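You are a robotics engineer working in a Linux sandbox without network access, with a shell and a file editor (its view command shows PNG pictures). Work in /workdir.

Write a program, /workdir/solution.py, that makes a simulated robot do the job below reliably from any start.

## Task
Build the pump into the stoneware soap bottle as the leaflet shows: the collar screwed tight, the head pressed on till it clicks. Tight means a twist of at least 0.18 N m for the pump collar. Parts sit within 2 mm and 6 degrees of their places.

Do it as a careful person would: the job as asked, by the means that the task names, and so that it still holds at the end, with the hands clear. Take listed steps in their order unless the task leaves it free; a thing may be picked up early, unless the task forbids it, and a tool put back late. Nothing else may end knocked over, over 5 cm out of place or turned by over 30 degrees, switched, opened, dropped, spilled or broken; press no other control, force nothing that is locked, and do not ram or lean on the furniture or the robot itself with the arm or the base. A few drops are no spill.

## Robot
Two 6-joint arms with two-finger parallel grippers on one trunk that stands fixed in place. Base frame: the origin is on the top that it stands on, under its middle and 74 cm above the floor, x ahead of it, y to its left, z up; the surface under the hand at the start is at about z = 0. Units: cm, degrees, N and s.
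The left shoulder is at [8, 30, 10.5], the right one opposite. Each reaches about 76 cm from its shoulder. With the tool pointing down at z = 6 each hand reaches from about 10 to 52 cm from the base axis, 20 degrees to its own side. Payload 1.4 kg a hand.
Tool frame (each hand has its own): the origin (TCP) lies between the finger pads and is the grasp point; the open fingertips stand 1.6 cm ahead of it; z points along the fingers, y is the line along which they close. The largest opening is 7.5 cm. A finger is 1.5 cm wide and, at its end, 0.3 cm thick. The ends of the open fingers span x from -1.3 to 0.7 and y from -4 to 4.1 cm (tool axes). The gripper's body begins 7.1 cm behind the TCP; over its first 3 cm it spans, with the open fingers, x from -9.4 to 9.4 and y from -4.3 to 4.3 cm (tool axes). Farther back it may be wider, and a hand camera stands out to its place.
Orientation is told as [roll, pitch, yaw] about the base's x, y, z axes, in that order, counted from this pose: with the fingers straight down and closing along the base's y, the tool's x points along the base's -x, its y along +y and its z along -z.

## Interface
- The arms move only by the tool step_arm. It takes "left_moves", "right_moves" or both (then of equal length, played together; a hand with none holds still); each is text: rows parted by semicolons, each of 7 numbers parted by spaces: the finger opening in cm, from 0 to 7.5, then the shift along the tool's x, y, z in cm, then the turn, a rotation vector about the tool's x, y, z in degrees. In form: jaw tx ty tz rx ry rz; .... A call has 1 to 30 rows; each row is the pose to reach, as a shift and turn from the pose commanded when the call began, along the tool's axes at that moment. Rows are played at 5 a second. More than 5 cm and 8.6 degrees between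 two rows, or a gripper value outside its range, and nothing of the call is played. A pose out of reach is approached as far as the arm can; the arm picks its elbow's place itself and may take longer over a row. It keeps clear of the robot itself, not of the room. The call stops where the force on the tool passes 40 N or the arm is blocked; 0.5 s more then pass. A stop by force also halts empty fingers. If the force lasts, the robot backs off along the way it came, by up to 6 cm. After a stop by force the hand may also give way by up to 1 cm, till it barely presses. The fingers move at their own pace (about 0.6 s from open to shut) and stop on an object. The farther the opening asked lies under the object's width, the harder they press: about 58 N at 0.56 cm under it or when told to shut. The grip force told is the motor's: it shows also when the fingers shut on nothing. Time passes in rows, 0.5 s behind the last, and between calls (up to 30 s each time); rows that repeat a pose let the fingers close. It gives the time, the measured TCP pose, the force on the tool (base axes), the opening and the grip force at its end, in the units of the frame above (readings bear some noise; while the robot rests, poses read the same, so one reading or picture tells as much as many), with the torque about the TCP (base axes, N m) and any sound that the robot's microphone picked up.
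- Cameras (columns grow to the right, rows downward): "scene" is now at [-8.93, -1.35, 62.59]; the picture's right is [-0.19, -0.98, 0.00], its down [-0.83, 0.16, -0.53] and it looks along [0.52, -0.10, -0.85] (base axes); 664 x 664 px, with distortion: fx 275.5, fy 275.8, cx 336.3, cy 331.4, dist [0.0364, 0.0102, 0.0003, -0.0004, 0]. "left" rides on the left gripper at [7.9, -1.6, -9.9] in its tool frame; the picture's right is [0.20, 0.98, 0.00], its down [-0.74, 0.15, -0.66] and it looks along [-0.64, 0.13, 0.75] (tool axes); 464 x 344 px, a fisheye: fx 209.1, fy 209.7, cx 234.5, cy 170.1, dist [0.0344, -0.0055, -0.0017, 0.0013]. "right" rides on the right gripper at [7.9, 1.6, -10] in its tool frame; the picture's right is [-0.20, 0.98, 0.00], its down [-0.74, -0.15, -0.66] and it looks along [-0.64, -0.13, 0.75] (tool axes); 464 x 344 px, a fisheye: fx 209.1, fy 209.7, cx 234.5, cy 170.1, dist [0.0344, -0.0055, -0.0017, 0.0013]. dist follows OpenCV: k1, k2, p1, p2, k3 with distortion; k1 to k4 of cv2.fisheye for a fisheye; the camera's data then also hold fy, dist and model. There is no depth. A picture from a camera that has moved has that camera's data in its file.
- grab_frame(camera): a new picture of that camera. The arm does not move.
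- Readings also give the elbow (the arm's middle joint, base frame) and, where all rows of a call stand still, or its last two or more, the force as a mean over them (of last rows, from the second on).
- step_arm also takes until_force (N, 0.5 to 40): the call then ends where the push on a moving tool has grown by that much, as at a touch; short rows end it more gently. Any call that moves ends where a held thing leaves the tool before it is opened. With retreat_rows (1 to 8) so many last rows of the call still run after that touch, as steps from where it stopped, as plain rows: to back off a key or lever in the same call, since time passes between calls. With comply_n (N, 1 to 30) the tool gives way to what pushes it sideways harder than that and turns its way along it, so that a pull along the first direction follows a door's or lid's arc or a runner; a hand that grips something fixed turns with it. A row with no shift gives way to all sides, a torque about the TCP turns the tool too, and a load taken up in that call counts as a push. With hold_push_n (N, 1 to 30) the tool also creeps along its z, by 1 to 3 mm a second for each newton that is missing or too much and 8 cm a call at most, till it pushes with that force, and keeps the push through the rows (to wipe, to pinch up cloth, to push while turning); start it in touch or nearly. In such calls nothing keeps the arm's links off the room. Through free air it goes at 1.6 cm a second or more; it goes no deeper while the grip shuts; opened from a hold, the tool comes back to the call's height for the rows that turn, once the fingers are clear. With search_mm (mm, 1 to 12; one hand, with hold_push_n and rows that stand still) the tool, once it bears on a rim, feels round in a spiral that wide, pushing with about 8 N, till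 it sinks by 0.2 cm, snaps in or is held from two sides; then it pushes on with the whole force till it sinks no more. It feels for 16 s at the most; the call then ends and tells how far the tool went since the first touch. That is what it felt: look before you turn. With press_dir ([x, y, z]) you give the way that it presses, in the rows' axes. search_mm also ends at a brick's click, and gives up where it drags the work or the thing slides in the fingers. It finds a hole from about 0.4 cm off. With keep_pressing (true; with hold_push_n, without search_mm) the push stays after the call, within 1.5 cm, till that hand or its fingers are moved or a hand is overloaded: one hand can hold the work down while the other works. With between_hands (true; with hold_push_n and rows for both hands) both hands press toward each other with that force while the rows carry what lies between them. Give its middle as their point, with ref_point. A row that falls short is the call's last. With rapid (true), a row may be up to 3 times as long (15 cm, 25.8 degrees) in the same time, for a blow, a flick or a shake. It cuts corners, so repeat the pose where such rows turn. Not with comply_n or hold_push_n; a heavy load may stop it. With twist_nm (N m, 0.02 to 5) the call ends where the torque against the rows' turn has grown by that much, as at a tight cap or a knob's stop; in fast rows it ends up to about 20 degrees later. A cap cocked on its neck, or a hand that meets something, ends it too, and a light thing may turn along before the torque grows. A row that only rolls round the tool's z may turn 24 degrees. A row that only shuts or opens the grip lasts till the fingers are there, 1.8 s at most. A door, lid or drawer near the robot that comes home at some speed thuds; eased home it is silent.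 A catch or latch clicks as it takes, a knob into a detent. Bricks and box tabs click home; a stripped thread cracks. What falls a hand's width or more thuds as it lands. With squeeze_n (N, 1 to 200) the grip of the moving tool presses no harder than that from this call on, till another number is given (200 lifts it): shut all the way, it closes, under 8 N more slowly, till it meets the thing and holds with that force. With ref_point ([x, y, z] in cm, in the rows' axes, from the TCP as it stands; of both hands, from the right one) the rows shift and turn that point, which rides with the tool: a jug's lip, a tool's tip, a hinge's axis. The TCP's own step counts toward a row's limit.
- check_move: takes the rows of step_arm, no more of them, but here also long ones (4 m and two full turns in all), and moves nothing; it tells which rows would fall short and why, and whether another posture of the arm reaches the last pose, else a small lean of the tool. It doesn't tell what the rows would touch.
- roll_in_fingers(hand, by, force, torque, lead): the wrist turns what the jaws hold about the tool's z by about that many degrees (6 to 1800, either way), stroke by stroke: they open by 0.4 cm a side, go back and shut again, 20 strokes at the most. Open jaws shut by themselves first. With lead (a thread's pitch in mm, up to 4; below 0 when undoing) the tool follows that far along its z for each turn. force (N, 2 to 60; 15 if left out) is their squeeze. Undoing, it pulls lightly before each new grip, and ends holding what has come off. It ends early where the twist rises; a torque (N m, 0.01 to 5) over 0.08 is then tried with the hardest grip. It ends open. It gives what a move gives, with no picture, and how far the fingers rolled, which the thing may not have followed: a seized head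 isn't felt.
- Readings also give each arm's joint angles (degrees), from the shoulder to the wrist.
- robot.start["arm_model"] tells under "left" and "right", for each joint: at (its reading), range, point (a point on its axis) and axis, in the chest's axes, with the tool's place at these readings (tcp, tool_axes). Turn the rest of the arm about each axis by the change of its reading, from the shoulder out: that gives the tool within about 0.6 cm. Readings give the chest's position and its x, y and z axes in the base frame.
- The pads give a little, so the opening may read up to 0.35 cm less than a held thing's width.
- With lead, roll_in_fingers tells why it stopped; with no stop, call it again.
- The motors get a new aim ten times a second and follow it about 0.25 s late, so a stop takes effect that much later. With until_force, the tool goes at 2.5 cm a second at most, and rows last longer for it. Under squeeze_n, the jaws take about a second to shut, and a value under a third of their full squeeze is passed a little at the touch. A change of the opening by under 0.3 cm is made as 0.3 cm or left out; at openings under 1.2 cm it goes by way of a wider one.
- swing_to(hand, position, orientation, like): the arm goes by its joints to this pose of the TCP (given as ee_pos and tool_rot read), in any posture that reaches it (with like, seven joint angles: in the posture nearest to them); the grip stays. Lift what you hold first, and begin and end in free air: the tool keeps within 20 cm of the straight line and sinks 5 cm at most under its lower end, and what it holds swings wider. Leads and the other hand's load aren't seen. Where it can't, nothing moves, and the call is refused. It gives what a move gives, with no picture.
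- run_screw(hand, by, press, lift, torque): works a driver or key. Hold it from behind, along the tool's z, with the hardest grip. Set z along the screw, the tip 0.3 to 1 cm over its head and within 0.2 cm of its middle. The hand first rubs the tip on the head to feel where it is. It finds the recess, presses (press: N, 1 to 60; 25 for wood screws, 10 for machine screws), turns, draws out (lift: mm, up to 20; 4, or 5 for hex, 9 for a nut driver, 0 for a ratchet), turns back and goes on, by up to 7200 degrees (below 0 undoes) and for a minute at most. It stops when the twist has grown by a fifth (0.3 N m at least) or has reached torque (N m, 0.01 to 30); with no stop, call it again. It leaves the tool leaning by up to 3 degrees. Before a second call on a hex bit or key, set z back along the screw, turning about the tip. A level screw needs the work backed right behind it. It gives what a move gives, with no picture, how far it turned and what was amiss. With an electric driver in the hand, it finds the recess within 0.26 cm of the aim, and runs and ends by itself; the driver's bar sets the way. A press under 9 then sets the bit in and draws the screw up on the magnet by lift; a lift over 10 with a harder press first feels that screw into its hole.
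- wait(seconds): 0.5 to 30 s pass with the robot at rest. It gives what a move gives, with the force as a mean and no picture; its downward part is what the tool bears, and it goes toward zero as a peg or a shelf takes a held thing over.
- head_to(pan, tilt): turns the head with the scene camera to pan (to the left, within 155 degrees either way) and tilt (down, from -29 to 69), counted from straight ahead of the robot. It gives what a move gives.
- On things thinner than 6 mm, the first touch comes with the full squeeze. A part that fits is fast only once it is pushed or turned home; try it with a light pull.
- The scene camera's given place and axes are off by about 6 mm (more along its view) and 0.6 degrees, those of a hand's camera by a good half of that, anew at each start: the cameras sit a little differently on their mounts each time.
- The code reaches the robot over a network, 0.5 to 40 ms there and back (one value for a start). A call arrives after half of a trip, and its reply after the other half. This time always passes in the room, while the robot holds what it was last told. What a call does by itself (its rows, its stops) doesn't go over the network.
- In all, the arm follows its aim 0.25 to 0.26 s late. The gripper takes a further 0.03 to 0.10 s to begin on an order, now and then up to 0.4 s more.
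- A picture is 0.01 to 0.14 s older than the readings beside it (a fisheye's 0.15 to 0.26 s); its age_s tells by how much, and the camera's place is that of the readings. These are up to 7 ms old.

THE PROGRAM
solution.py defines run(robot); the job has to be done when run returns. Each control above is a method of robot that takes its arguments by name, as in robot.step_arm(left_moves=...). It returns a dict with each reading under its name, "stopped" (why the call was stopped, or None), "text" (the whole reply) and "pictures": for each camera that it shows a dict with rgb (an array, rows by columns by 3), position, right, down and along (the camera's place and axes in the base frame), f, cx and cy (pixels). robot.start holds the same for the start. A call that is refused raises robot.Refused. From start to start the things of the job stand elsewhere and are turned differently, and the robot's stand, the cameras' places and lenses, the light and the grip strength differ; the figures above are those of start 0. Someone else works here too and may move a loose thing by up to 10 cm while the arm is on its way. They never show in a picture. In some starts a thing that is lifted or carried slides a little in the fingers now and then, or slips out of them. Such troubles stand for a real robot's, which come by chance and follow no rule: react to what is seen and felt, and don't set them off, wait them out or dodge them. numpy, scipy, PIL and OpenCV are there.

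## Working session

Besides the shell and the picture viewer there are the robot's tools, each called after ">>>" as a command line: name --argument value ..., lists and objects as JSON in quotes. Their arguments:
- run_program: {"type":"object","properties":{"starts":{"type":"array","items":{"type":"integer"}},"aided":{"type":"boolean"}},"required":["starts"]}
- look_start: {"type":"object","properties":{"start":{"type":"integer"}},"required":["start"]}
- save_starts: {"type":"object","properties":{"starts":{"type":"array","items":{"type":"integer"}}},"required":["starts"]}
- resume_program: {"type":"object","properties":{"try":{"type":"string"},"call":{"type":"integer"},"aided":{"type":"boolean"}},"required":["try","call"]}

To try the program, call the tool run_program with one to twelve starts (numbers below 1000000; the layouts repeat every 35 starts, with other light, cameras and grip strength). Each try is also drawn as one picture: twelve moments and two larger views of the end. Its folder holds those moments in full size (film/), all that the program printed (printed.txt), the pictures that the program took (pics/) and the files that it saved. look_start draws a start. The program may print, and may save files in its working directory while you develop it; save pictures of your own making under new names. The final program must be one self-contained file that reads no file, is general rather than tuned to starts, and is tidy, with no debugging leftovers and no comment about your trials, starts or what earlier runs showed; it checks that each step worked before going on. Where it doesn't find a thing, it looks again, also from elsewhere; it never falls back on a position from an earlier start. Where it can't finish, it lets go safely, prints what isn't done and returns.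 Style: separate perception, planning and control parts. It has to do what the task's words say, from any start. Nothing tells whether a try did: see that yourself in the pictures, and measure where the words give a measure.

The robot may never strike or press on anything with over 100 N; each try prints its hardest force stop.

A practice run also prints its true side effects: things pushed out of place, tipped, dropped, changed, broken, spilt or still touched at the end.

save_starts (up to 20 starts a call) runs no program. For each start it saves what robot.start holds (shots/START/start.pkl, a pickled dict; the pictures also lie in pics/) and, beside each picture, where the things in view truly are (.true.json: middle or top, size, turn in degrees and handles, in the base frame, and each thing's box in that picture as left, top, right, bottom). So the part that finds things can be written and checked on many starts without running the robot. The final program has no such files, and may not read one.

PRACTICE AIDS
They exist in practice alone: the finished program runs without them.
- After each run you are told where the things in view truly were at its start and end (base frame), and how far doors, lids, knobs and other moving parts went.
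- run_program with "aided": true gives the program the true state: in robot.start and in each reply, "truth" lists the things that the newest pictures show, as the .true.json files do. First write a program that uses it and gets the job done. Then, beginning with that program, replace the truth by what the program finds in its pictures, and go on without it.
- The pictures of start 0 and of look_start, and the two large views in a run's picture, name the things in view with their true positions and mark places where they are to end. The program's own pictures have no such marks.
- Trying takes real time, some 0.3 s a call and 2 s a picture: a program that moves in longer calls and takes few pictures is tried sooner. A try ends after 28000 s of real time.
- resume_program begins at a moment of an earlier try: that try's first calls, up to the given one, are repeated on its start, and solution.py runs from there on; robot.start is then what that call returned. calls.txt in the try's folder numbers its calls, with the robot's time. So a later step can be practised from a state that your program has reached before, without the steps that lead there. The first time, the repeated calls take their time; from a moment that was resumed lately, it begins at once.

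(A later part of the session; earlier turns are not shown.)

```bash
cd /workdir && cat src/44_grasps.py src/50_control.py
```

```text
# ======================================================================================
# PLANNING 2: the steps of the leaflet, and how to take hold of each part for them
# ======================================================================================

PAD = np.array([0.05, 0, 1.0])  # the middle of a fingertip
PAD_CORNERS = np.array([[0.65, 0, 1.6], [-0.55, 0, 1.6]])


def backed(tool, distance):
    return tool @ pose([0, 0, -distance])


class Pinch:
    """A grip across a part at some height on it. The fingers come from its top (or from its
    bottom) and reach past that height by `overhang`."""

    def __init__(self, height, width, overhang, squeeze, from_below=False):
        self.point, self.width, self.overhang, self.squeeze = UP * height, width, overhang, squeeze
        self.frame = pose(self.point, rot_x(180 * from_below))

    def hold(self, spin, lean):
        """The tool's pose in the part's frame."""
        axes = tool_axes(spin, lean)
        down = -axes[2]
        pad = PAD + down * (((PAD_CORNERS - PAD) @ down).max() - self.overhang)
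        return self.frame @ pose(-axes @ pad, axes)


class Step:
    """A part's way into the bottle. Heights are those of its origin over the bottle's foot.

    pinch: the grip for putting it in; spare: a grip that leaves room for that one. guide: the
    thing that it is lined up with. gates: where it is lined up on the way down, as (height, point
    of the part to centre, tolerance). rim: where it meets a tight opening, if it has to pass one."""

    def __init__(self, kind, pinch, spare, guide, gates, rim, release, seat):
        self.kind, self.name, self.pinch, self.spare, self.guide = kind, kind.name, pinch, spare, guide
        self.gates, self.rim, self.release, self.seat = gates, rim, release, seat


HOVER = 0.5  # a part is lined up this far over a tight opening
STEPS = [
    Step(GASKET, Pinch(0.14, 2.92, 0.38, 3), Pinch(0.14, 2.92, 0.38, 3, True), "bottle",
         [(11.7, 0, 0.3), (10.76, 0, 0.08)], None, 10.76, 10.43),
    Step(BARREL, Pinch(9.85, 2.9, 0.55, 15), Pinch(7.2, 2.14, 0.8, 15, True), "bottle",
         [(12.3, 0, 0.4), (5.5, 5.5, 0.15), (3.8, 6.6, 0.15)], None, 2.2, 1.0),
    Step(BALL, Pinch(0, 1.2, 0.4, 6), Pinch(0, 1.2, 0.3, 6, True), "barrel",
         [(13.5, 0, 0.4), (12.5, 0, 0.2)], None, 12.5, 7.6),
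    Step(SPRING, Pinch(1.7, 1.45, 0.55, 4), Pinch(0.45, 1.45, 0.5, 4, True), "barrel",
         [(13.2, 0, 0.35)], (11.79, 0, 0.07), 11.0, 8.3),
    Step(PISTON, Pinch(3.0, 0.98, 0.8, 10), Pinch(0.45, 1.49, 0.5, 10, True), "barrel",
         [(13.2, 0, 0.35)], (11.79, 0, 0.06), 10.75, 10.45),
    Step(COLLAR, Pinch(1.6, 3.76, 0.85, 20), Pinch(0.6, 3.76, 0.6, 20, True), "piston",
         [(15.3, 0, 0.35), (13.0, 2.3, 0.3)], (11.75, 2.3, 0.06), 10.7, 10.14),
    Step(HEAD, Pinch(1.6, 2.56, 0.6, 20), Pinch(0.42, 1.7, 0.45, 20, True), "piston",
         [(15.4, 0, 0.3)], (14.0, 0, 0.06), 13.0, 13.0)]
COLLAR_TIGHT, THREAD_PITCH = 9.22, 0.3

Way = namedtuple("Way", "cost hand pinch hold opening rise")
Handover = namedtuple("Handover", "cost pinch hold place")
Strokes = namedtuple("Strokes", "cost hand lean spin angle")


class Grasps:
    """Chooses hand, direction and lean of a grip so that both ends of a carry are within reach."""

    SPINS, LEANS = np.arange(0, 360, 15), np.arange(-120, 121, 7.5)

    def __init__(self, planner):
        self.planner, self.room, self.arms = planner, planner.room, planner.arms

    def strain(self, hand, tools, gap, skip=(), need=0.35):
        """How awkward the worst of these poses is; infinite if one can't be taken."""
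        postures = [self.planner.joints(hand, tool, 3) for tool in tools]
        if any(q is None for q in postures):
            return np.inf
        worst = 0
        for q in postures:
            room = self.planner.clearance(hand, q, gap, skip, others=(), loaded=False)
            if room < need:
                return np.inf
            worst = max(worst, max(0, 12 - self.planner.margin(hand, q)) / 6 + max(0, -42 - q[2]) / 8
                        + 4 * max(0, need + 0.35 - room) + self.planner.crowding(hand, q))
        return worst

    @staticmethod
    def fits(hand, kind, pinch, hold):
        """Whether the fingers can shut on a part without meeting it anywhere else."""
        part = Thing(kind, inverse(hold))
        return all((part.distance(spheres[:, :3]) - spheres[:, 3]).min() > least for spheres, least in
                   ((gripper_spheres(hand, pinch.width), -0.06), (gripper_spheres(hand, pinch.width + 1.2), 0.25)))

    def taking(self, hand, thing, pinch, hold):
        """The way to take a part with this hold, or None."""
        tool = thing.pose @ hold
        if tool[2, 2] > -0.4 or self.planner.joints(hand, tool, 3) is None or not self.fits(hand, thing.kind, pinch, hold):
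            return None
        top = apply(thing.pose, thing.kind.shell)[:, 2].max()
        rise = max(2.2, top - apply(tool, PAD_CORNERS)[:, 2].min() + 1.2)
        askew = abs(tool[2, 1]) * 4 + angle_between(tool[:3, 2], -UP) / 90
        for spare, cost in ((1.3, 0), (0.8, 1.0)):
            opening = pinch.width + spare
            spheres = gripper_spheres(hand, opening)
            if (thing.distance(apply(shifted(tool, UP * 0.25 * rise), spheres[:, :3])) - spheres[:, 3]).min() < 0.1:
                continue
            strain = self.strain(hand, [shifted(tool, UP * rise * share) for share in (0, 0.4, 1)], opening, [thing])
            if strain < np.inf:
                return Way(strain + cost + askew, hand, pinch, hold, opening, rise)
        return None

    def fitting(self, hand, step, hold):
        """The least strain of bringing a part held thus into the bottle, and the part's turn for it."""
        foot = self.room.things["bottle"].position
        heights = step.release + 0.7, step.gates[0][0] + 1.5
        return min((self.strain(hand, [pose(foot + UP * z, rot_z(spin)) @ hold for z in heights],
                                step.pinch.width + 1, [self.room.things[step.name]]), spin)
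                   for spin in self.SPINS - heading(-hold[:3, 1]) + 90)

    def _fittings(self, hand, step):
        return {lean: self.fitting(hand, step, step.pinch.hold(0, lean))[0] if abs(lean) <= 90 else np.inf
                for lean in self.LEANS}

    def way(self, step, thing):
        """The best way to take a loose part: straight into the bottle if it can, else by a handover."""
        fittings = {hand: self._fittings(hand, step) for hand in SIDE}
        direct = []
        for hand, lean, spin in itertools.product(SIDE, self.LEANS, self.SPINS):
            way = fittings[hand][lean] < np.inf and self.taking(hand, thing, step.pinch, step.pinch.hold(spin, lean))
            if way:
                direct.append(way._replace(cost=way.cost + fittings[hand][lean]))
        best = min(direct, key=lambda way: way.cost, default=None)
        if best and best.cost < 5.5:
            return best
        spares = [self.taking(hand, thing, pinch, pinch.hold(spin, lean)) for hand, pinch, lean, spin
                  in itertools.product(SIDE, (step.spare, step.pinch), self.LEANS, self.SPINS)]
        spares = [way._replace(cost=way.cost + 3 + 2 * (way.pinch is step.pinch)) for way in spares if way]
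        for way in sorted(spares, key=lambda way: way.cost)[:12]:
            if best and best.cost < way.cost:
                break
            plan = self.handover(step, way.hand, way.pinch, way.hold, fittings[OTHER[way.hand]])
            if plan and (best is None or way.cost + plan.cost < best.cost):
                best = way._replace(cost=way.cost + plan.cost)
                if plan.cost < 2.5:
                    break
        return best

    def handover(self, step, giver, grip, hold, fittings=None):
        """How the other hand can take a part over in the air, with the other of its two pinches; or None."""
        taker, pinch = OTHER[giver], step.pinch if grip is step.spare else step.spare
        if pinch is step.spare:
            fittings = dict.fromkeys(self.LEANS, 0)
        fittings = fittings or self._fittings(taker, step)

        def gripper(hand, tool, gap):
            spheres = gripper_spheres(hand, gap)
            return np.column_stack([apply(tool, spheres[:, :3]), 1.25 * spheres[:, 3]])

        giving, options = np.vstack([gripper(giver, hold, grip.width + gap) for gap in (0, 0.8)]), []
        for lean, spin in itertools.product(self.LEANS, self.SPINS):
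            new = pinch.hold(spin, lean)
            if fittings[lean] < np.inf and self.fits(taker, step.kind, pinch, new):
                apart = min(spheres_apart(giving, gripper(taker, new, pinch.width + gap)) for gap in (0, 1.2))
                if apart > 0.15:
                    options.append((fittings[lean] + 6 * max(0, 0.55 - apart), new))
        options, best, random = sorted(options, key=lambda option: option[0])[:40], None, self.planner.random
        held = [self.room.things[step.name]]
        for _ in range(2500 if options else 0):
            axes = tool_axes(random.uniform(0, 360), random.uniform(0, 100)) @ rot_z(random.uniform(0, 360))
            tool = pose(random.uniform([20, -14, 10], [40, 14, 24]), axes)
            if self.planner.joints(giver, tool, 8) is None:
                continue
            place, giving = tool @ inverse(hold), None
            for cost, new in (options[i] for i in random.permutation(len(options))[:12]):
                cost += tool[2, 3] / 25
                if best and cost > best.cost or self.planner.joints(taker, place @ new, 8) is None:
                    continue
                giving = self.strain(giver, [tool, backed(tool, 4)], grip.width, held, 3) if giving is None else giving
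                cost += giving + self.strain(taker, [place @ new, backed(place @ new, 4)], pinch.width + 1, held, 3)
                if cost < (best.cost if best else np.inf) and self._arms_apart({giver: tool, taker: place @ new}):
                    best = Handover(cost, pinch, new, place)
            if best and best.cost < options[0][0] + 0.9:
                break
        return best

    def _arms_apart(self, tools):
        a, b = (self.arms[hand].figure(self.planner.joints(hand, tool)) for hand, tool in tools.items())
        return min(spheres_apart(a.links, b.spheres), spheres_apart(b.links, a.spheres)) > 2.5

    def _collar_grips(self, hand, step, lean):
        """For each direction from which a hand can grip the collar: the strain and the joint angles."""
        collar, table = self.room.things[step.name], {}
        for spin in self.SPINS:
            tool = pose(collar.position) @ step.pinch.hold(spin, lean)
            low = shifted(tool, UP * (COLLAR_TIGHT - apply(inverse(self.room.things["bottle"].pose), collar.position)[2]))
            strain = self.strain(hand, [low, backed(tool, 4)], step.pinch.width + 1.3, need=0.3)
            if strain < np.inf:
                table[spin] = strain, self.planner.joints(hand, tool, -5)
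        return table

    def _strokes(self, hand, step, lean, longest):
        table = self._collar_grips(hand, step, lean)
        for spin, (worst, here) in table.items():
            for angle in range(15, longest + 1, 15):
                strain, there = table.get((spin - angle) % 360, (np.inf, here + 99))
                if np.abs(there - here).max() > 40:
                    break
                worst, here = max(worst, strain), there
                yield Strokes(worst + 2 * longest / angle, hand, lean, spin, angle)

    def spinning(self, step):
        """The best way to run the collar down from above, in long strokes; or None."""
        plans = [plan for hand in SIDE for lean in self.LEANS[abs(self.LEANS) < 50]
                 for plan in self._strokes(hand, step, lean, 120)]
        return min(plans, key=lambda plan: plan.cost + abs(plan.lean) / 15, default=None)

    def tightening(self, step):
        """Short strokes for one hand, and the pose in which the other holds the bottle against them; or None."""
        foot, collar = self.room.things["bottle"].position, self.room.things[step.name].position
        best = np.inf, None
        for hand, holder in OTHER.items():
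            holds = []
            for height, lean, spin in itertools.product((5.5, 7.0), np.arange(-85, 86, 10), self.SPINS):
                axes = tool_axes(spin, lean)
                tool = pose(foot + UP * height - axes @ PAD, axes)
                strain = self.strain(holder, [tool, backed(tool, 5)], 7.5, need=0.45)
                if strain < np.inf:
                    spheres = self.arms[holder].figure(self.planner.joints(holder, tool), 7.0).spheres
                    holds.append((strain, tool, spheres[spheres[:, 3] > 0.3]))
            holds.sort(key=lambda hold: hold[0])
            plans = [plan for lean in np.arange(-80, 81, 10) for plan in self._strokes(hand, step, lean, 30)]
            for plan in sorted(plans):
                if not holds or plan.cost + holds[0][0] > best[0]:
                    break
                tools = [pose(collar) @ step.pinch.hold(plan.spin - turn, plan.lean) for turn in (0, plan.angle)]
                swept = np.vstack([self.arms[hand].figure(self.planner.joints(hand, tool, -5), 5).spheres
                                   for tool in (*tools, *[backed(tool, 4) for tool in tools])])
                for strain, tool, spheres in holds:
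                    if plan.cost + strain > best[0]:
                        break
                    apart = spheres_apart(swept, spheres)
                    cost = plan.cost + strain + 2 * max(0, 2.2 - apart)
                    if apart > 1.2 and cost < best[0]:
                        best = cost, (plan, tool)
        return best[1]


# ======================================================================================
# CONTROL: moving soft arms with sticky joints to where they are wanted
# ======================================================================================


class Trouble(Exception):
    """A step did not work."""


class Arm(Body):
    """One arm. It keeps count of the pose commanded, since the robot's rows are relative to it."""

    FRICTION = np.array([0.35, 0.3, 0.4, 0.6, 0.65, 0.62])  # degrees by which an unloaded joint trails
    LOAD_FRICTION = 0.14  # the share of a joint's torque that is lost as well
    JERK = np.array([0.11, 0.14, 0.16, 0.14, 0.15, 0.17])  # scatter of a small step, degrees

    def __init__(self, link, hand, start):
        self.link, self.hand = link, hand
        self.calibration = Calibration(hand, self._joints_in(start))
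        self.drag = np.zeros((2, 6))  # learnt: how much more each joint trails, forwards and backwards
        self.command, self.jaw = None, 7.5
        self.held, self.truing = None, np.eye(4)
        self.note(start)

    def _joints_in(self, reply):
        """The joint angles of a reply, refined by the TCP's place, which is told more finely."""
        side = SIDE[self.hand]
        q = (np.delete(reply[self.hand + "_joint angles"], 2) - [0, 0, 90, 0, 90, 0]) * [-side, 1, 1, 1, side, -side]
        points, axes, tool = chain(self.hand, q)
        rates = twists_about(axes, points, tool[:3, 3])[:3]
        miss = reply[self.hand + "_ee_pos"] - tool[:3, 3]
        return q + rates.T @ np.linalg.solve(rates @ rates.T + 0.05 * np.eye(3), miss)

    def note(self, reply):
        self.reading = self._joints_in(reply)
        self.gap = reply[self.hand + "_finger_gap"]
        self.force = np.array(reply[self.hand + "_contact_force"])
        self.moment = np.array(reply[self.hand + "_moment"])
        if self.command is None:
            self.command, self.counted = self.reading, False
        self.update()

    def update(self):
        self.lag = self.command - self.reading
        self.base = self.truing @ self.calibration.base
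        self.angles = self.reading + self.calibration.errors(self.reading, self.lag)
        self.standing = self.figure(self.angles)
        self.tool = self.seat = self.standing.tool

    def true_to(self, tool=None):
        """Takes the tool to be where a picture has just shown it; with None, forgets that."""
        self.truing = np.eye(4) if tool is None else tool @ inverse(self.tool) @ self.truing
        self.update()

    def figure(self, q, gap=None, loaded=True):
        load = None
        if loaded and self.held is not None:
            shell = apply(self.held.seat, self.held.kind.shell)
            load = np.pad(shell, ((0, 0), (0, 1)), constant_values=0.1)
        return Figure(self.hand, self.base, q, self.gap if gap is None else gap, load)

    def recount(self):
        """In free air: gives the arm an absolute command, so that the count is right again."""
        tool = forward(self.hand, self.reading)
        turn = Rotation.from_matrix(tool[:3, :3] @ TOOL_DOWN).as_euler("xyz", degrees=True)
        self.command, self.counted = self.reading, True
        if self.link.call("swing_to", hand=self.hand, position=tool[:3, 3].tolist(), orientation=turn.tolist()) is None:
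            self.counted = False

    def play(self, commands, **options):
        """Plays joint commands as rows; tells whether all of them were played."""
        rows = []
        for command in commands:
            last = rows[-1] if rows else self.command
            step = difference(forward(self.hand, command), forward(self.hand, last))
            count = int(max(np.linalg.norm(step[:3]) / 3.6, np.linalg.norm(step[3:]) / 7.2)) + 1
            rows += list(np.linspace(last, command, count + 1)[1:])
        for first in range(0, len(rows), 30):
            back = inverse(forward(self.hand, self.command))
            steps = [back @ forward(self.hand, row) for row in rows[first:first + 30]]
            text = ";".join(" ".join(f"{v:.4f}" for v in (self.jaw, *t[:3, 3], *rotvec(t))) for t in steps)
            before, self.command = self.command, rows[first:first + 30][-1]
            reply = self.link.call("step_arm", **{self.hand + "_moves": text}, **options)
            if reply is None:
                self.command = before
                self.update()
                return False
            if reply["stopped"] or "out of reach" in reply["text"]:
                self.command = None
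                self.note(reply)
                return False
        return True

    def trail(self, angles, way):
        """By how many degrees the joints trail their command when they turn these ways (+1, 0, -1)."""
        load = np.abs(weight_torques(self.hand, angles)) * self.LOAD_FRICTION / STIFFNESS
        return way * (self.FRICTION + load + np.where(way > 0, *self.drag))

    def _learn(self, way, start):
        """After a free move: joints that followed show their friction, those that stuck a lower bound of it."""
        excess = way * (self.lag - self.trail(self.angles, way))
        followed = way * (self.reading - start) > 0.12
        change = np.where(followed, 0.25 * np.clip(excess, -0.4, 0.4), 0.3 * np.clip(excess, 0, 0.4))
        self.drag = np.clip(self.drag + change * np.array([way > 0, way < 0]), -0.3, 0.7)

    def _command_for(self, angles, lag):
        reading = angles - self.calibration.errors(angles - self.calibration.values[12:18], lag)
        return np.clip(reading + lag, JOINT_LOW, JOINT_HIGH)

    def effort(self, angles, wrench):
        """How far the commands must lead for the tool to exert this force (N) and torque (N m)."""
        points, axes, tool = chain(self.hand, angles)
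        return twists_about(axes, points, tool[:3, 3]).T @ (wrench / np.repeat([100 * RAD, 1], 3)) / STIFFNESS

    def follow(self, path, pace=2.5, hold=1, wrench=None, **options):
        """Moves through joint angles, pace cm a row, each joint led by as much as it trails."""
        commands, last, lag, start = [], self.angles, self.lag, self.reading
        for angles in path:
            count = int(sweep(angles - last) / 1.75 / pace) + 1
            for point in np.linspace(last, angles, count + 1)[1:]:
                low, high = self.trail(point, -np.ones(6)), self.trail(point, np.ones(6))
                lag = np.clip(lag + 8 * (angles - last) / count, low, high)
                commands.append(self._command_for(point, lag + (0 if wrench is None else self.effort(point, wrench))))
            last = angles
        done = self.play(commands + commands[-1:] * hold, **options)
        if done and wrench is None:
            self._learn((np.abs(self.reading - start) > 2) * (1 * (lag == high) - (lag == low)), start)
        return done

    def press(self, wrench, rows=3):
        """Builds up a force on what the tool touches, without moving."""
        lead = self.effort(self.angles, wrench)
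        return self.play([self.command + lead * min(1, (k + 1) / rows) for k in range(rows + 1)])

    def relax(self):
        """Takes the force off."""
        return self.play([self.command - self.lag * share for share in (0.35, 0.7, 1, 1)])

    def line(self, target, pace=0.8, **options):
        """Moves the tool along a straight line."""
        start, back = self.tool, inverse(self.base)
        way = difference(target, start)
        count = int(max(np.linalg.norm(way[:3]) / 0.5, np.linalg.norm(way[3:]) / 4) / max(1, pace / 0.5)) + 1
        path = [backward(self.hand, back @ moved(start, way * k / count)) for k in range(1, count + 1)]
        return all(q is not None for q in path) and self.follow(path, pace=max(pace, 1.5), **options)

    def rates(self, point):
        """How a point of the tool moves, and the tool turns, for one degree of each joint."""
        points, axes, _ = chain(self.hand, self.angles)
        return twists_about(axes @ self.base[:3, :3].T, apply(self.base, points), point)

    def shift(self, step, run_up=0.0, free=True):
        """Turns some joints by step and lets the others rest. A stuck joint can't make a very
        small step, so it may first go back by run_up."""
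        way, start = np.sign(step), self.reading
        lag = np.where(way == 0, np.clip(self.lag, -0.3 * self.FRICTION, 0.3 * self.FRICTION), self.trail(self.angles, way))
        goal = self._command_for(self.angles + step, lag)
        short = np.abs(step) < run_up
        back = goal - short * (step + way * run_up + self.trail(self.angles, way) - self.trail(self.angles, -way))
        done = self.play([back, back, goal, goal, goal][2 * np.array_equal(back, goal):])
        if done and free:
            self._learn(way * ~short, start)
        return done

    def dip(self, depth):
        """Lowers the tool by the shoulder alone: its arc is nearly upright, and adds no scatter sideways."""
        return self.shift(np.eye(6)[1] * depth / -self.rates(self.position)[2, 1], free=depth < 0)

    def nudge(self, twist, point, gauge):
        """One small step that moves a point of the tool by twist. Every joint that breaks loose
        adds scatter, so it uses the set of joints that is expected to leave the least error."""
        rates, wanted = gauge @ self.rates(point), gauge @ twist
        scatter = self.JERK ** 2 * (rates ** 2).sum(0) + 0.02
        best = np.inf, None
        for choice in range(1, 64):
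            used = choice >> np.arange(6) & 1
            part = rates * used
            step = np.linalg.solve(part.T @ part + 0.05 * np.eye(6), part.T @ wanted)
            cost = ((part @ step - wanted) ** 2).sum() + scatter @ used + 0.05 * step @ step
            if cost < best[0]:
                best = cost, step
        return self.shift(best[1], run_up=0.3)

    def gauge(self, across, upright, turn):
        """Weighs an error of the tool against these tolerances; across is taken across the shoulder's arc."""
        arc = self.rates(self.position)[:3, 1]
        return block_diag(np.vstack([np.c_[np.eye(2), -arc[:2] / arc[2]] / across, UP / upright]), np.eye(3) / turn)

    def miss(self, target, point):
        """The twist that takes a point (in the tool's frame) to where target has it."""
        return np.r_[apply(target, point) - apply(self.tool, point), difference(target, self.tool)[3:]]

    def settle(self, target, point, gauge, tries=8):
        """Nudges the tool till it is at target as gauge counts."""
        for _ in range(tries):
            twist = self.miss(target, point)
            if np.linalg.norm(gauge @ twist) < 1 or not self.nudge(twist, apply(self.tool, point), gauge):
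                break
        return np.linalg.norm(gauge @ self.miss(target, point)) < 1

    def fingers(self, opening, squeeze=None, rows=2):
        self.jaw = float(np.clip(opening, 0, 7.5))
        return self.play([self.command] * rows, **({} if squeeze is None else {"squeeze_n": squeeze}))


class Link:
    """The connection to the robot; it passes each reply's readings on to the arms."""

    def __init__(self, robot):
        self.robot = robot
        self.arms = {hand: Arm(self, hand, robot.start) for hand in SIDE}
        self.heard = ""

    def call(self, name, **arguments):
        """The reply, or None if the robot refused."""
        try:
            reply = getattr(self.robot, name)(**arguments)
        except self.robot.Refused:
            return None
        if "left_ee_pos" in reply:
            self.heard += reply["text"]
            for arm in self.arms.values():
                arm.note(reply)
        return reply
```

```bash
cd /workdir && cat src/60_work.py dev/harness.py dev/truth.py dev/aided.py dev/s2.py dev/e8.py dev/e9.py dev/build.sh dev/lg.sh
```

```text
def note(*words):
    pass


class Worker:
    """Moves the arms about, looks at things, takes parts and puts them in."""

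    def __init__(self, link, eyes):
        self.link, self.arms, self.eyes, self.room = link, link.arms, eyes, eyes.room
        self.things = self.room.things
        self.planner = Planner(self.room, self.arms)
        self.grasps = Grasps(self.planner)
        self.watcher = None

    def travel(self, arm, goal):
        other = self.arms[OTHER[arm.hand]]
        for need in (2.0, 2.0, 1.2, 0.6):
            if not arm.counted:
                arm.recount()
            route = self.planner.route(arm.hand, goal, need) if self.planner.clearance(arm.hand, goal) > 0.3 else None
            if route and arm.follow(route, pace=3.5, hold=2):
                return
            note("no way", arm.hand, need, route is None, self.planner.clearance(arm.hand, goal),
                 self.planner.clearance(arm.hand, arm.angles))
            if route is None and other.held is None and not self.room.steadied:
                self.park(other)
        raise Trouble(f"the {arm.hand} arm finds no way")

    def park(self, arm):
        rest = self.planner.rest(arm.hand)
        if np.abs(arm.angles - rest).max() > 3:
            route = self.planner.route(arm.hand, rest) or self.planner.route(arm.hand, rest, 0.8)
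            if route:
                arm.follow(route, pace=3.5)

    def make_room(self, hand, tools, gap):
        """Parks the other arm if it is near any of these poses."""
        other = self.arms[OTHER[hand]]
        figures = [self.arms[hand].figure(self.planner.joints(hand, tool, -9), gap) for tool in tools]
        if min(spheres_apart(figure.spheres, other.standing.spheres) for figure in figures) < 6:
            self.park(other)

    def examine(self, arm, thing):
        """A close look at a loose part from above."""
        middle = apply(thing.pose, thing.kind.middle)
        spots = self.planner.lookouts(arm.hand, middle, (12, 17), (45, 80), 2.0, 12)
        spots = [spot for spot in spots if not any(other.hides(spot[1], middle[None]).any()
                                                   for other in self.room.obstacles([thing]))]
        if spots:
            self.travel(arm, min(spots, key=lambda spot: sweep(spot[0] - arm.angles))[0])
            picture = self.eyes.look(arm.hand)
            if thing.kind is not BALL:
                self.eyes.measure(thing, [picture], spread([0.15, 0.15, 0.04], 1.5))

    def take(self, step, way):
        arm, thing = self.arms[way.hand], self.things[step.name]
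        self.make_room(way.hand, [thing.pose @ way.hold], way.opening)
        self.examine(arm, thing)
        arm.fingers(way.opening, 200)
        self.travel(arm, self.planner.joints(arm.hand, shifted(thing.pose @ way.hold, UP * way.rise), 0))
        picture = self.eyes.look(arm.hand)
        if thing.kind is not BALL:
            self.eyes.measure(thing, [picture], thing.cov + spread(0.04, 0.3), (4, 3, 2))
        tool = thing.pose @ way.hold
        arm.line(shifted(tool, UP * 0.35))
        arm.settle(tool, PAD, np.diag(1 / np.array([0.11, 0.11, 0.1, 2, 2, 2])))
        note("before grip", step, arm, tool)
        arm.fingers(0, step.squeeze, 8)
        note("gripped", step, arm, tool)
        thing.ride(arm)
        arm.held = thing
        arm.line(shifted(arm.tool, UP * (way.rise + 1)))
        note("lifted", step, arm, tool)
        if abs(arm.gap - step.width) > 0.6:
            raise Trouble(f"the {step.name} is not in the fingers")
        return arm

    def mouth(self, step):
        guide = self.things[step.guide]
        return apply(guide.pose, UP * guide.kind.shell[:, 2].max())

    def goal(self, arm, step, height, spin=None):
        """The tool's pose that has the held part in line with its guide, at this height."""
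        bottle, mouth = self.things["bottle"], self.mouth(step)
        turn = rot_between(arm.held.axis, bottle.axis) @ arm.held.pose[:3, :3] if spin is None else rot_z(spin)
        return pose(mouth + bottle.axis * (height - (mouth - bottle.position) @ bottle.axis), turn) @ inverse(arm.held.seat)

    def height(self, thing):
        return apply(inverse(self.things["bottle"].pose), thing.position)[2]

    def post(self, arm, target, tall, tools):
        """Sends the other hand to where its camera sees the target from the side while arm takes these poses."""
        other = self.arms[OTHER[arm.hand]]
        figures = [arm.figure(self.planner.joints(arm.hand, tool, -9)) for tool in tools]
        goal = self.planner.post(other.hand, target, tall, figures)
        self.watcher = None if goal is None else other
        if goal is None:
            self.park(other)
        else:
            if self.planner.clearance(other.hand, goal) < 2:
                self.park(arm)
            self.travel(other, goal)

    def pictures(self, arm):
        return [self.eyes.look(each.hand) for each in (self.watcher, arm) if each]

    def sight(self, arm, step, unsure=False):
        self.eyes.sight(arm, self.pictures(arm), step.grip, unsure)

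    def line_up(self, arm, step, gate, hover=0.0, aim=(0, 0, 0), unsure=False):
        """Brings the held part into a gate. With hover, a dip by that much will centre it."""
        height, centre, tolerance = gate
        for attempt in range(7):
            self.sight(arm, step, unsure and not attempt)
            point = apply(arm.held.seat, UP * centre)
            arc = arm.rates(apply(arm.tool, point))[:, 1]
            goal = shifted(self.goal(arm, step, height - hover), arc[:3] * hover / arc[2] + aim)
            gauge = arm.gauge(tolerance, 0.3 if hover else max(0.16, 1.5 * tolerance), 2.0)
            note("gate", step, arm, goal, -arm.miss(goal, point)[:3])
            if np.linalg.norm(gauge @ arm.miss(goal, point)) < 1 + attempt / 10:
                return
            arm.settle(goal, point, gauge / 0.9, 5)

    def enter(self, arm, step):
        """Dips the part over a tight rim. Where it rests on the rim instead, it is lifted and aimed anew."""
        gate = step.gates[-1]
        rim = gate[0] - HOVER
        for attempt in range(10):
            aim = rot_z(137.5 * attempt)[:, 0] * 0.045 * np.sqrt(max(0, attempt - 1))
            self.line_up(arm, step, gate, HOVER, aim)
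            before = arm.position[2]
            arm.dip(self.height(arm.held) - rim + 0.55)
            self.sight(arm, step)
            note("dipped", step, arm, before - arm.position[2], self.height(arm.held) - rim)
            if self.height(arm.held) < rim - 0.25:
                return
            arm.dip(self.height(arm.held) - gate[0])
        raise Trouble(f"the {step.name} does not go in")

    def bring(self, arm, step):
        strain, spin = self.grasps.fitting(arm.hand, step, inverse(arm.held.seat))
        if strain == np.inf:
            raise Trouble(f"the {step.name} is held too awkwardly")
        self.post(arm, self.mouth(step), 2 * step.kind.radius,
                  [self.goal(arm, step, z, spin) for z in (step.gates[0][0] + 2, step.release, step.gates[-1][0])])
        if self.watcher:
            self.eyes._fit(self.eyes.assembly(0.25), [self.eyes.look(self.watcher.hand)], (12, 3, 2))
        self.travel(arm, self.planner.joints(arm.hand, self.goal(arm, step, step.gates[0][0] + 1.5, spin), 0))
        tight = step.kind in (SPRING, PISTON, COLLAR, HEAD)
        for gate in step.gates:
            arm.line(self.goal(arm, step, gate[0] + 0.1))
            if tight and gate is step.gates[-1]:
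                self.enter(arm, step)
            else:
                self.line_up(arm, step, gate, unsure=gate is step.gates[0])

    def lower(self, arm, step):
        depth = self.height(arm.held) - step.release
        if depth > 0.25:
            arm.dip(depth)

    def let_go(self, arm, step):
        thing, arm.held = arm.held, None
        bottle = self.things["bottle"]
        thing.ride(bottle)
        thing.home = thing.seat = pose(UP * step.seat, rot_between(thing.seat[:3, 2], UP) @ thing.seat[:3, :3])
        thing.play = spread([0.05, 0.05, 0.04], [0.3, 0.3, 0])
        arm.fingers(step.width + 1, rows=4)
        arm.line(shifted(arm.tool, UP * 3.5))
        self.room.built.append(step.name)

    def swivel(self, arm, start, angle, sink=0.0, **options):
        """Turns the tool from a pose about the bottle's axis, anticlockwise from above."""
        foot = self.things["bottle"].position
        path = [self.planner.joints(arm.hand, shifted(turned(start, rot_z(angle * share), foot), -UP * sink * share), -2)
                for share in np.linspace(0, 1, int(abs(angle) / 6.5) + 2)[1:]]
        return all(q is not None for q in path) and arm.follow(path, 3, **options)

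    def check(self, step, pictures, sink=0.2, tilt=1.0):
        """Measures how a part sits in the bottle."""
        part, shown = self.things[step.name], self.eyes.assembly()
        part.cov = spread([0.05, 0.05, sink], [tilt, tilt, 0 if part.kind is not HEAD else 5])
        self.eyes._fit(shown, pictures, (10, 4, 2, 2))
        if part.support > 0.3:
            part.home = part.seat
        return part.support > 0.3

    def screw(self, step):
        collar = self.things[step.name]
        plan = self.grasps.strokes(step)
        if plan is None:
            raise Trouble("no hand can turn the collar")
        arm, gap = self.arms[plan.hand], step.width + 1.2

        def grip(turn=0.0, rise=0.0):
            return pose(collar.position + UP * rise) @ step.hold(plan.spin - turn, plan.lean)

        self.post(arm, collar.position + UP, 2, [grip(share * plan.angle, rise) for share, rise in
                                                 ((0, 4), (0, 0), (0.25, 0), (0.75, 0), (1, 0), (1, 4), (0.5, 0))])
        arm.fingers(gap, 200)
        self.travel(arm, self.planner.joints(arm.hand, grip(0, 3.5), 0))
        seated = False
        for _ in range(24):
            if not self.check(step, self.pictures(arm)):
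                raise Trouble("the collar is not on the bottle")
            note("stroke", step, arm, self.height(collar))
            if np.abs(difference(grip(), arm.tool)).max() > 0.6:
                arm.line(grip())
            arm.settle(grip(), PAD, np.diag(1 / np.array([0.1, 0.1, 0.2, 1.2, 1.2, 5])), 4)
            arm.fingers(0, 40, 5)
            if abs(arm.gap - step.width) > 0.4:
                raise Trouble("the collar is not in the fingers")
            start, push = arm.tool, np.r_[0, 0, -(20 if seated else 14), 0, 0, 0]
            arm.press(push)
            if seated:
                twist = 0
                for turn in np.arange(1, 9, 0.5):
                    self.swivel(arm, start, -turn, wrench=push, hold=2)
                    twist = arm.moment[2]
                    note("tighten", turn, twist, arm.force, arm.lag, difference(arm.tool, start))
                    if twist > 0.3:
                        break
            else:
                twist, stopped = 0, not self.swivel(arm, start, -plan.angle, 0.1, wrench=push, twist_nm=0.2)
            arm.relax()
            arm.fingers(gap)
            if twist > 0.3 or stopped and not seated:
                arm.line(shifted(arm.tool, UP * 3.5))
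                if twist > 0.3:
                    return
                arm.recount()
            seated = stopped and not seated
            self.swivel(arm, arm.tool, wrap(heading(grip()[:3, 1]) - heading(arm.tool[:3, 1])))
        raise Trouble("the collar does not get tight")


import pickle, time, traceback, os, io
np.set_printoptions(precision=2, suppress=True, linewidth=220)
NAMES = {'bottle': 'stoneware bottle', 'gasket': 'neck gasket', 'barrel': 'pump barrel', 'ball': 'valve ball', 'spring': 'pump spring',
         'piston': 'pump piston', 'collar': 'pump collar', 'head': 'pump head'}
KINDS = {k.name: k for k in (BOTTLE, GASKET, BARREL, BALL, SPRING, PISTON, COLLAR, HEAD)}
class Dev:
    truth = {}; shots = []; calls = 0; tag = None; t0 = time.time(); time = 0; worker = None; pictures = []; trace = []; fits = []; reply = None
_log = open('log.txt', 'w')
def log(*a): print('[%d %.0fs]' % (Dev.calls, Dev.time), *a, file=_log, flush=True)
_call = Link.call
def call(self, name, **kw):
    r = _call(self, name, **kw)
    if r is None: log('REFUSED', name, {k: v for k, v in kw.items() if 'moves' not in k}); return r
    Dev.calls += 1; Dev.time = r.get('time_s', Dev.time); Dev.reply = r
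    for t in r.get('truth', []): Dev.truth[t['name']] = dict(t, call=Dev.calls)
    odd = [l for l in r['text'].split('\n') if l and not l.startswith(('time_s', 'left', 'right', 'chest', 'head pan')) or 'reach' in l]
    if name != 'grab_frame':
        if r['stopped'] or odd: log('NOTE', name, r['stopped'], odd)
        Dev.trace.append((Dev.calls, name, {h: (a.command, a.reading, a.force, a.moment, a.gap) for h, a in self.arms.items()}))
    return r
Link.call = call
_develop = Eyes.develop
def develop(self, camera, data):
    p = _develop(self, camera, data)
    p.index = len(Dev.shots); Dev.pictures = Dev.pictures[-30:] + [p]
    Dev.shots.append(dict(camera=camera, data={k: v for k, v in data.items() if k != 'rgb'}, png=cv2.imencode('.png', data['rgb'][..., ::-1])[1], pose=p.pose, cov=p.cov, tag=Dev.tag, call=Dev.calls,
        arms={h: dict(base=a.base, angles=a.angles, gap=a.gap, reading=a.reading, lag=a.lag, mount=a.calibration.mount, held=a.held and a.held.kind.name, grasp=a.held and a.held.seat) for h, a in self.arms.items()},
        truth=dict(Dev.truth), board=self.room.board.pose, things={n: t.pose for n, t in self.room.things.items()}, built=list(self.room.built), support=self.room.board.support * self.room.board.points))
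    return p
Eyes.develop = develop
def dump():
    pickle.dump(Dev.shots, open('shots.pkl', 'wb')); pickle.dump(dict(trace=Dev.trace, fits=Dev.fits), open('trace.pkl', 'wb'))
    log('real %.0f s cpu %.0f s, %d calls, %d pictures' % (time.time() - Dev.t0, time.process_time(), Dev.calls, len(Dev.shots)))
def to_world(room):
    B = Dev.truth['blue work board']
    return room.board.pose @ inverse(pose([*B['centre'][:2], 0], rot_z(B['yaw'] + 90)))
def true_centre(room, name): return apply(to_world(room), Dev.truth[NAMES[name]]['centre'])
def rel(name):
    """true centre of a part relative to the bottle's foot"""
    if NAMES[name] not in Dev.truth: return ''
    T, B = Dev.truth[NAMES[name]], Dev.truth[NAMES['bottle']]
    return 'TRUE %s origin %s tilt %s yaw %s (call %d) bottle %s tilt %s yaw %s' % (name, np.array(T['centre']) - B['centre'] + [0, 0, 5.2 - KINDS[name].middle[2]], T['tilt'], T['yaw'], T.get('call', 0), B['centre'], B['tilt'], B['yaw'])
def note(what, *a):
    W = Dev.worker
    if what == 'measured':
        things, pictures = a
        Dev.fits.append(dict(things=[(t.kind.name, t.pose, t.cov) for t in things], pictures=[(p.index, p.pose) for p in pictures]))
        log('  measured #%d pics' % (len(Dev.fits) - 1), [p.index for p in pictures], *['| %s %.2f/%d tilt %.1f err %s' % (t.kind.name, t.support, t.points, angle_between(t.axis, UP),
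            apply(t.pose, t.kind.middle) - true_centre(W.room, t.kind.name) if NAMES.get(t.kind.name) in Dev.truth else '') for t in things])
    elif what in ('before grip', 'gripped', 'lifted'):
        step, arm, tool = a
        log(what, step.name, 'pad off', apply(arm.tool, PAD) - apply(tool, PAD), 'gap', arm.gap, 'q', arm.angles.round(0), 'lag', arm.lag)
    elif what.startswith('gate'):
        step, arm, goal, off = a
        log(what, step.name, 'off', off, 'turn', difference(arm.tool, goal)[3:], 'gap', arm.gap, rel(step.name))
    elif what in ('dipped', 'stroke'):
        step, arm, *rest = a
        log(what, step.name, np.array(rest), 'lag', arm.lag, rel(step.name))
    else: log(what, *a)
class _P(pickle.Pickler):
    def persistent_id(s, o):
        if o is Dev.worker.link.robot: return 'robot'
        if isinstance(o, Kind) and o.name in KINDS: return 'kind:' + o.name
        if isinstance(o, type) or callable(o) and hasattr(o, '__code__'):
            if globals().get(o.__name__) is o: return 'global:' + o.__name__
def checkpoint(name):
    f = io.BytesIO(); _P(f).dump((Dev.worker, Dev.truth, Dev.calls, Dev.time)); open('state_%d.pkl' % Dev.calls, 'wb').write(f.getvalue()); log('CHECKPOINT', name, Dev.calls)
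def restore(robot, path):
    class U(pickle.Unpickler):
        def persistent_load(s, i): return robot if i == 'robot' else KINDS[i[5:]] if i.startswith('kind:') else globals()[i[7:]]
    Dev.worker, Dev.truth, Dev.calls, Dev.time = U(open(path, 'rb')).load()
    log('restored', Dev.time, robot.start.get('time_s'))
    return Dev.worker
def truth_thing(name, T, W, pictures, others=()):
    """A Thing from the practice truth; ambiguous turns are settled by the pictures."""
    K = KINDS[name]; c = apply(W, T['centre']); mid = K.middle
    if T['tilt'] < 3 and name != 'head': return Thing(K, pose(c - mid), spread(.15, 1))
    cands = []
    if name == 'head':
        for az in (range(0, 360, 30) if 3 < T['tilt'] < 177 else [0]):
            Rm = rot(rot_z(az)[:, 0] * T['tilt'])
            for sp in range(0, 360, 30 if T['tilt'] > 20 else 90):
                R = Rm @ rot_z(T['yaw'] + sp) if T['tilt'] < 177 else rot_z(T['yaw'] + sp) @ Rm
                if T['tilt'] <= 20 or abs(wrap(4 * (heading(R[:, 0]) - T['yaw']))) < 60: cands.append(W[:3, :3] @ R)
    else:
        cands = [W[:3, :3] @ rot_z(T['yaw'] + az) @ rot_y(T['tilt']) for az in range(0, 360, 90 if T['tilt'] > 70 else 30)]
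    P = sorted([p for p in pictures if p.sees(c[None]).all()], key=lambda p: np.linalg.norm(p.eye - c))[:3]
    best = None
    for R in cands:
        at = pose(c - R @ mid, R)
        lowest = apply(at, K.shell)[:, 2].min()
        if name == 'head' and lowest < -.35: continue
        t = Thing(K, at, spread(.2, 5))
        if not P: return t
        fit([t], [copy.copy(p) for p in P], (5, 3, 2), others)
        if best is None or t.support > best.support: best = t
    return best
def from_truth(pictures, force=False):
    room, arms = Dev.worker.room, Dev.worker.arms
    for n in KINDS:
        if NAMES[n] in Dev.truth and not any(a.held and a.held.kind.name == n for a in arms.values()) and (n == 'bottle' or n not in room.built):
            old = room.things.get(n)
            if force or old is None or np.linalg.norm(apply(old.pose, old.kind.middle) - true_centre(room, n)) > 1.3:
                new = truth_thing(n, Dev.truth[NAMES[n]], to_world(room), pictures)
                if old is not None and not force: log('MOVED', n, old.position, new.position)
                if old is None: room.things[n] = new
                else:
                    old.pose, old.cov = new.pose, new.cov
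def aided_start(robot, views=4):
    for t in robot.start.get('truth', []): Dev.truth[t['name']] = t
    link = Link(robot); eyes = Eyes(link); arms = link.arms
    scene = Picture(robot.start['pictures']['scene']); scene.screens = [a.standing for a in arms.values()]
    room = eyes.room = Room(eyes.find_board(scene)); W = Dev.worker = Worker(link, eyes)
    from_truth([])
    Dev.tag = 'start'
    for h in SIDE: eyes.learn_fingers(eyes.develop(h, robot.start['pictures'][h]))
    for h, a in arms.items(): a.recount(); W.park(a)
    Dev.tag = 'rest'
    for h, a in arms.items():
        eyes.learn_fingers(eyes.look(h)); a.fingers(1.4); eyes.learn_fingers(eyes.look(h))
    for h, a in arms.items():
        Dev.tag = 'survey'
        for q in survey_postures(W.planner, h, views):
            try: W.travel(a, q); eyes.look(h); from_truth([])
            except Trouble as e: log(e)
        W.park(a)
    from_truth(Dev.pictures, True)
    room.things['ball'].pose = pose(apply(room.board.pose, BALL_SEAT)); room.things['gasket'].pose = pose(apply(room.board.pose, GASKET_SEAT))
    return W
def run(robot):
  try:
    W = aided_start(robot, 3); checkpoint('surveyed')
    for step in STEPS[:6]:
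        Dev.tag = step.name; W.eyes.look('scene'); from_truth(Dev.pictures)
        ways = W.grasps.ways(step, W.things[step.name])
        if not ways: log('no way', step.name); break
        w = ways[0]; log('WAY', step.name, w.hand, w.cost, np.degrees(np.arctan2(-w.hold[2, 0], -w.hold[2, 2])))
        arm = W.take(step, w); W.eyes.look('scene'); from_truth(Dev.pictures); checkpoint('taken ' + step.name)
        W.bring(arm, step); checkpoint('brought ' + step.name)
        W.lower(arm, step); W.sight(arm, step); log('down', arm.held.position - W.things['bottle'].position, arm.lag, rel(step.name))
        W.let_go(arm, step)
        P = W.pictures(arm); T = W.eyes.assembly(); part = W.things[step.name]
        if step.name in ('piston', 'collar'): part.cov = spread([.05, .05, .25], [3, 3, 0])
        W.eyes._fit(T, P, (12, 4, 2, 2))
        if step.name in ('piston', 'collar'): part.home = part.seat; part.play = spread(.02, .3)
        log('DONE', part.seat[:3, 3], rel(step.name), '||', rel('gasket')); checkpoint('done ' + step.name)
  except Exception: log(traceback.format_exc()); print('failed')
  finally: dump()
def run(robot):
  try:
    W = restore(robot, '/workdir/runs/016_start8/state_510.pkl'); step = STEPS[5]; collar = W.things['collar']
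    for a in W.arms.values(): a.drag = np.zeros((2, 6))
    plan = W.grasps.strokes(step); log(plan); arm = W.arms[plan.hand]; other = W.arms[OTHER[plan.hand]]
    W.park(other)
    at = lambda spin, dz=0: pose(collar.position + UP * dz) @ step.hold(spin, plan.lean)
    figs = [arm.figure(W.planner.joints(arm.hand, at(plan.spin - a), -9), 5) for a in (0, plan.angle / 4, plan.angle * .75, plan.angle, plan.angle / 2)]
    W.park(arm); W.travel(other, W.planner.post(other.hand, collar.position, 2, figs)); W.watcher = other
    arm.fingers(step.width + 1.2, 200); W.travel(arm, W.planner.joints(arm.hand, at(plan.spin, 3.5)))
    def look():
        P = W.pictures(arm); T = W.eyes.assembly(); collar.cov = spread([.04, .04, .2], [1, 1, 0]); W.eyes._fit(T, P, (8, 3, 2)); collar.home = collar.seat
        log('   collar z %.2f' % W.height(collar), rel('collar'))
    def state(t): log(t, 'lag', arm.lag, 'F', arm.force, 'M', arm.moment, 'gap', arm.gap, 'z', arm.position[2].round(2))
    look(); arm.line(at(plan.spin)); checkpoint('ready')
    log(Dev.truth['pump collar'])
    for k in range(15):
        push = 10 if k < 4 else 16 if k < 13 else 24
        arm.settle(at(plan.spin), PAD, np.diag(1 / np.array([.1, .1, .2, 1.5, 1.5, 5])), 3)
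        arm.fingers(0, 20, 6); start = arm.tool; q0 = arm.angles
        arm.play([arm.command + arm.effort(arm.angles, np.r_[0, 0, -push * s, 0, 0, 0]) for s in (.3, .6, 1, 1)]); state('pushed %d' % push); log('   moved', difference(arm.tool, start), 'dq', arm.angles - q0)
        W.swivel(arm, -plan.angle, .1, push, 3, start); state('turned'); log('   off', apply(arm.tool @ inverse(start), collar.position) - collar.position, 'turn', difference(arm.tool, start)[3:])
        arm.play([arm.command - arm.lag * s for s in (.3, .6, 1, 1)])
        arm.fingers(step.width + 1.2, rows=2); look(); checkpoint('stroke %d' % k)
        W.swivel(arm, plan.angle, pace=3)
    log(Dev.truth['pump collar'])
  except Exception: log(traceback.format_exc()); print('failed')
  finally: dump()
def run(robot):
  try:
    W = restore(robot, '/workdir/runs/016_start8/state_510.pkl')
    for a in W.arms.values(): a.drag = np.zeros((2, 6))
    W.screw(STEPS[5]); W.check(STEPS[5], W.pictures(W.arms[OTHER[W.watcher.hand]])); log(rel('collar'), rel('piston')); checkpoint('tight')
    step = STEPS[6]
    w = W.grasps.ways(step, W.things['head'])[0]; log('WAY', w.hand, w.cost, np.degrees(np.arctan2(-w.hold[2, 0], -w.hold[2, 2])))
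    arm = W.take(step, w)
    W.enter = lambda arm, step: W.line_up(arm, step, step.gates[-1], HOVER)
    W.bring(arm, step); del W.enter; checkpoint('over')
    def state(t):
        P = W.pictures(arm); W.eyes.sight(arm, P, step.grip)
        log(t, 'lag', arm.lag, 'F', arm.force, 'M', arm.moment, 'gap', arm.gap, 'z %.2f head %.2f' % (arm.position[2], W.height(arm.held))); log('    ', rel('head')[:50], rel('piston'))
    arm.fingers(0, 40, 4)
    for k in range(4): arm.dip(.5); state('dip')
    for k in range(6): arm.press(np.r_[0, 0, -4, 0, 0, 0]); state('press')
    arm.relax(); state('relaxed'); arm.relax(); state('relaxed'); arm.held.ride(None); arm.held = None; arm.fingers(3.8, rows=3); arm.line(shifted(arm.tool, UP * 4)); W.pictures(arm); log(rel('head'), rel('piston'))
  except Exception: log(traceback.format_exc()); print('failed')
  finally: dump()
#!/bin/sh
cd /workdir && cat src/*.py "$@" > solution.py && python3 -m py_compile solution.py
#!/bin/sh
# lg.sh run [grep -v pattern]
grep -v "${2:-measured\|CHECK\|before grip}" /workdir/runs/$1*/log.txt | sed 's/ (call [0-9]*)//; s/  */ /g; s/\[ /[/g; s/ \]/]/g' | cut -c1-${3:-210}
```

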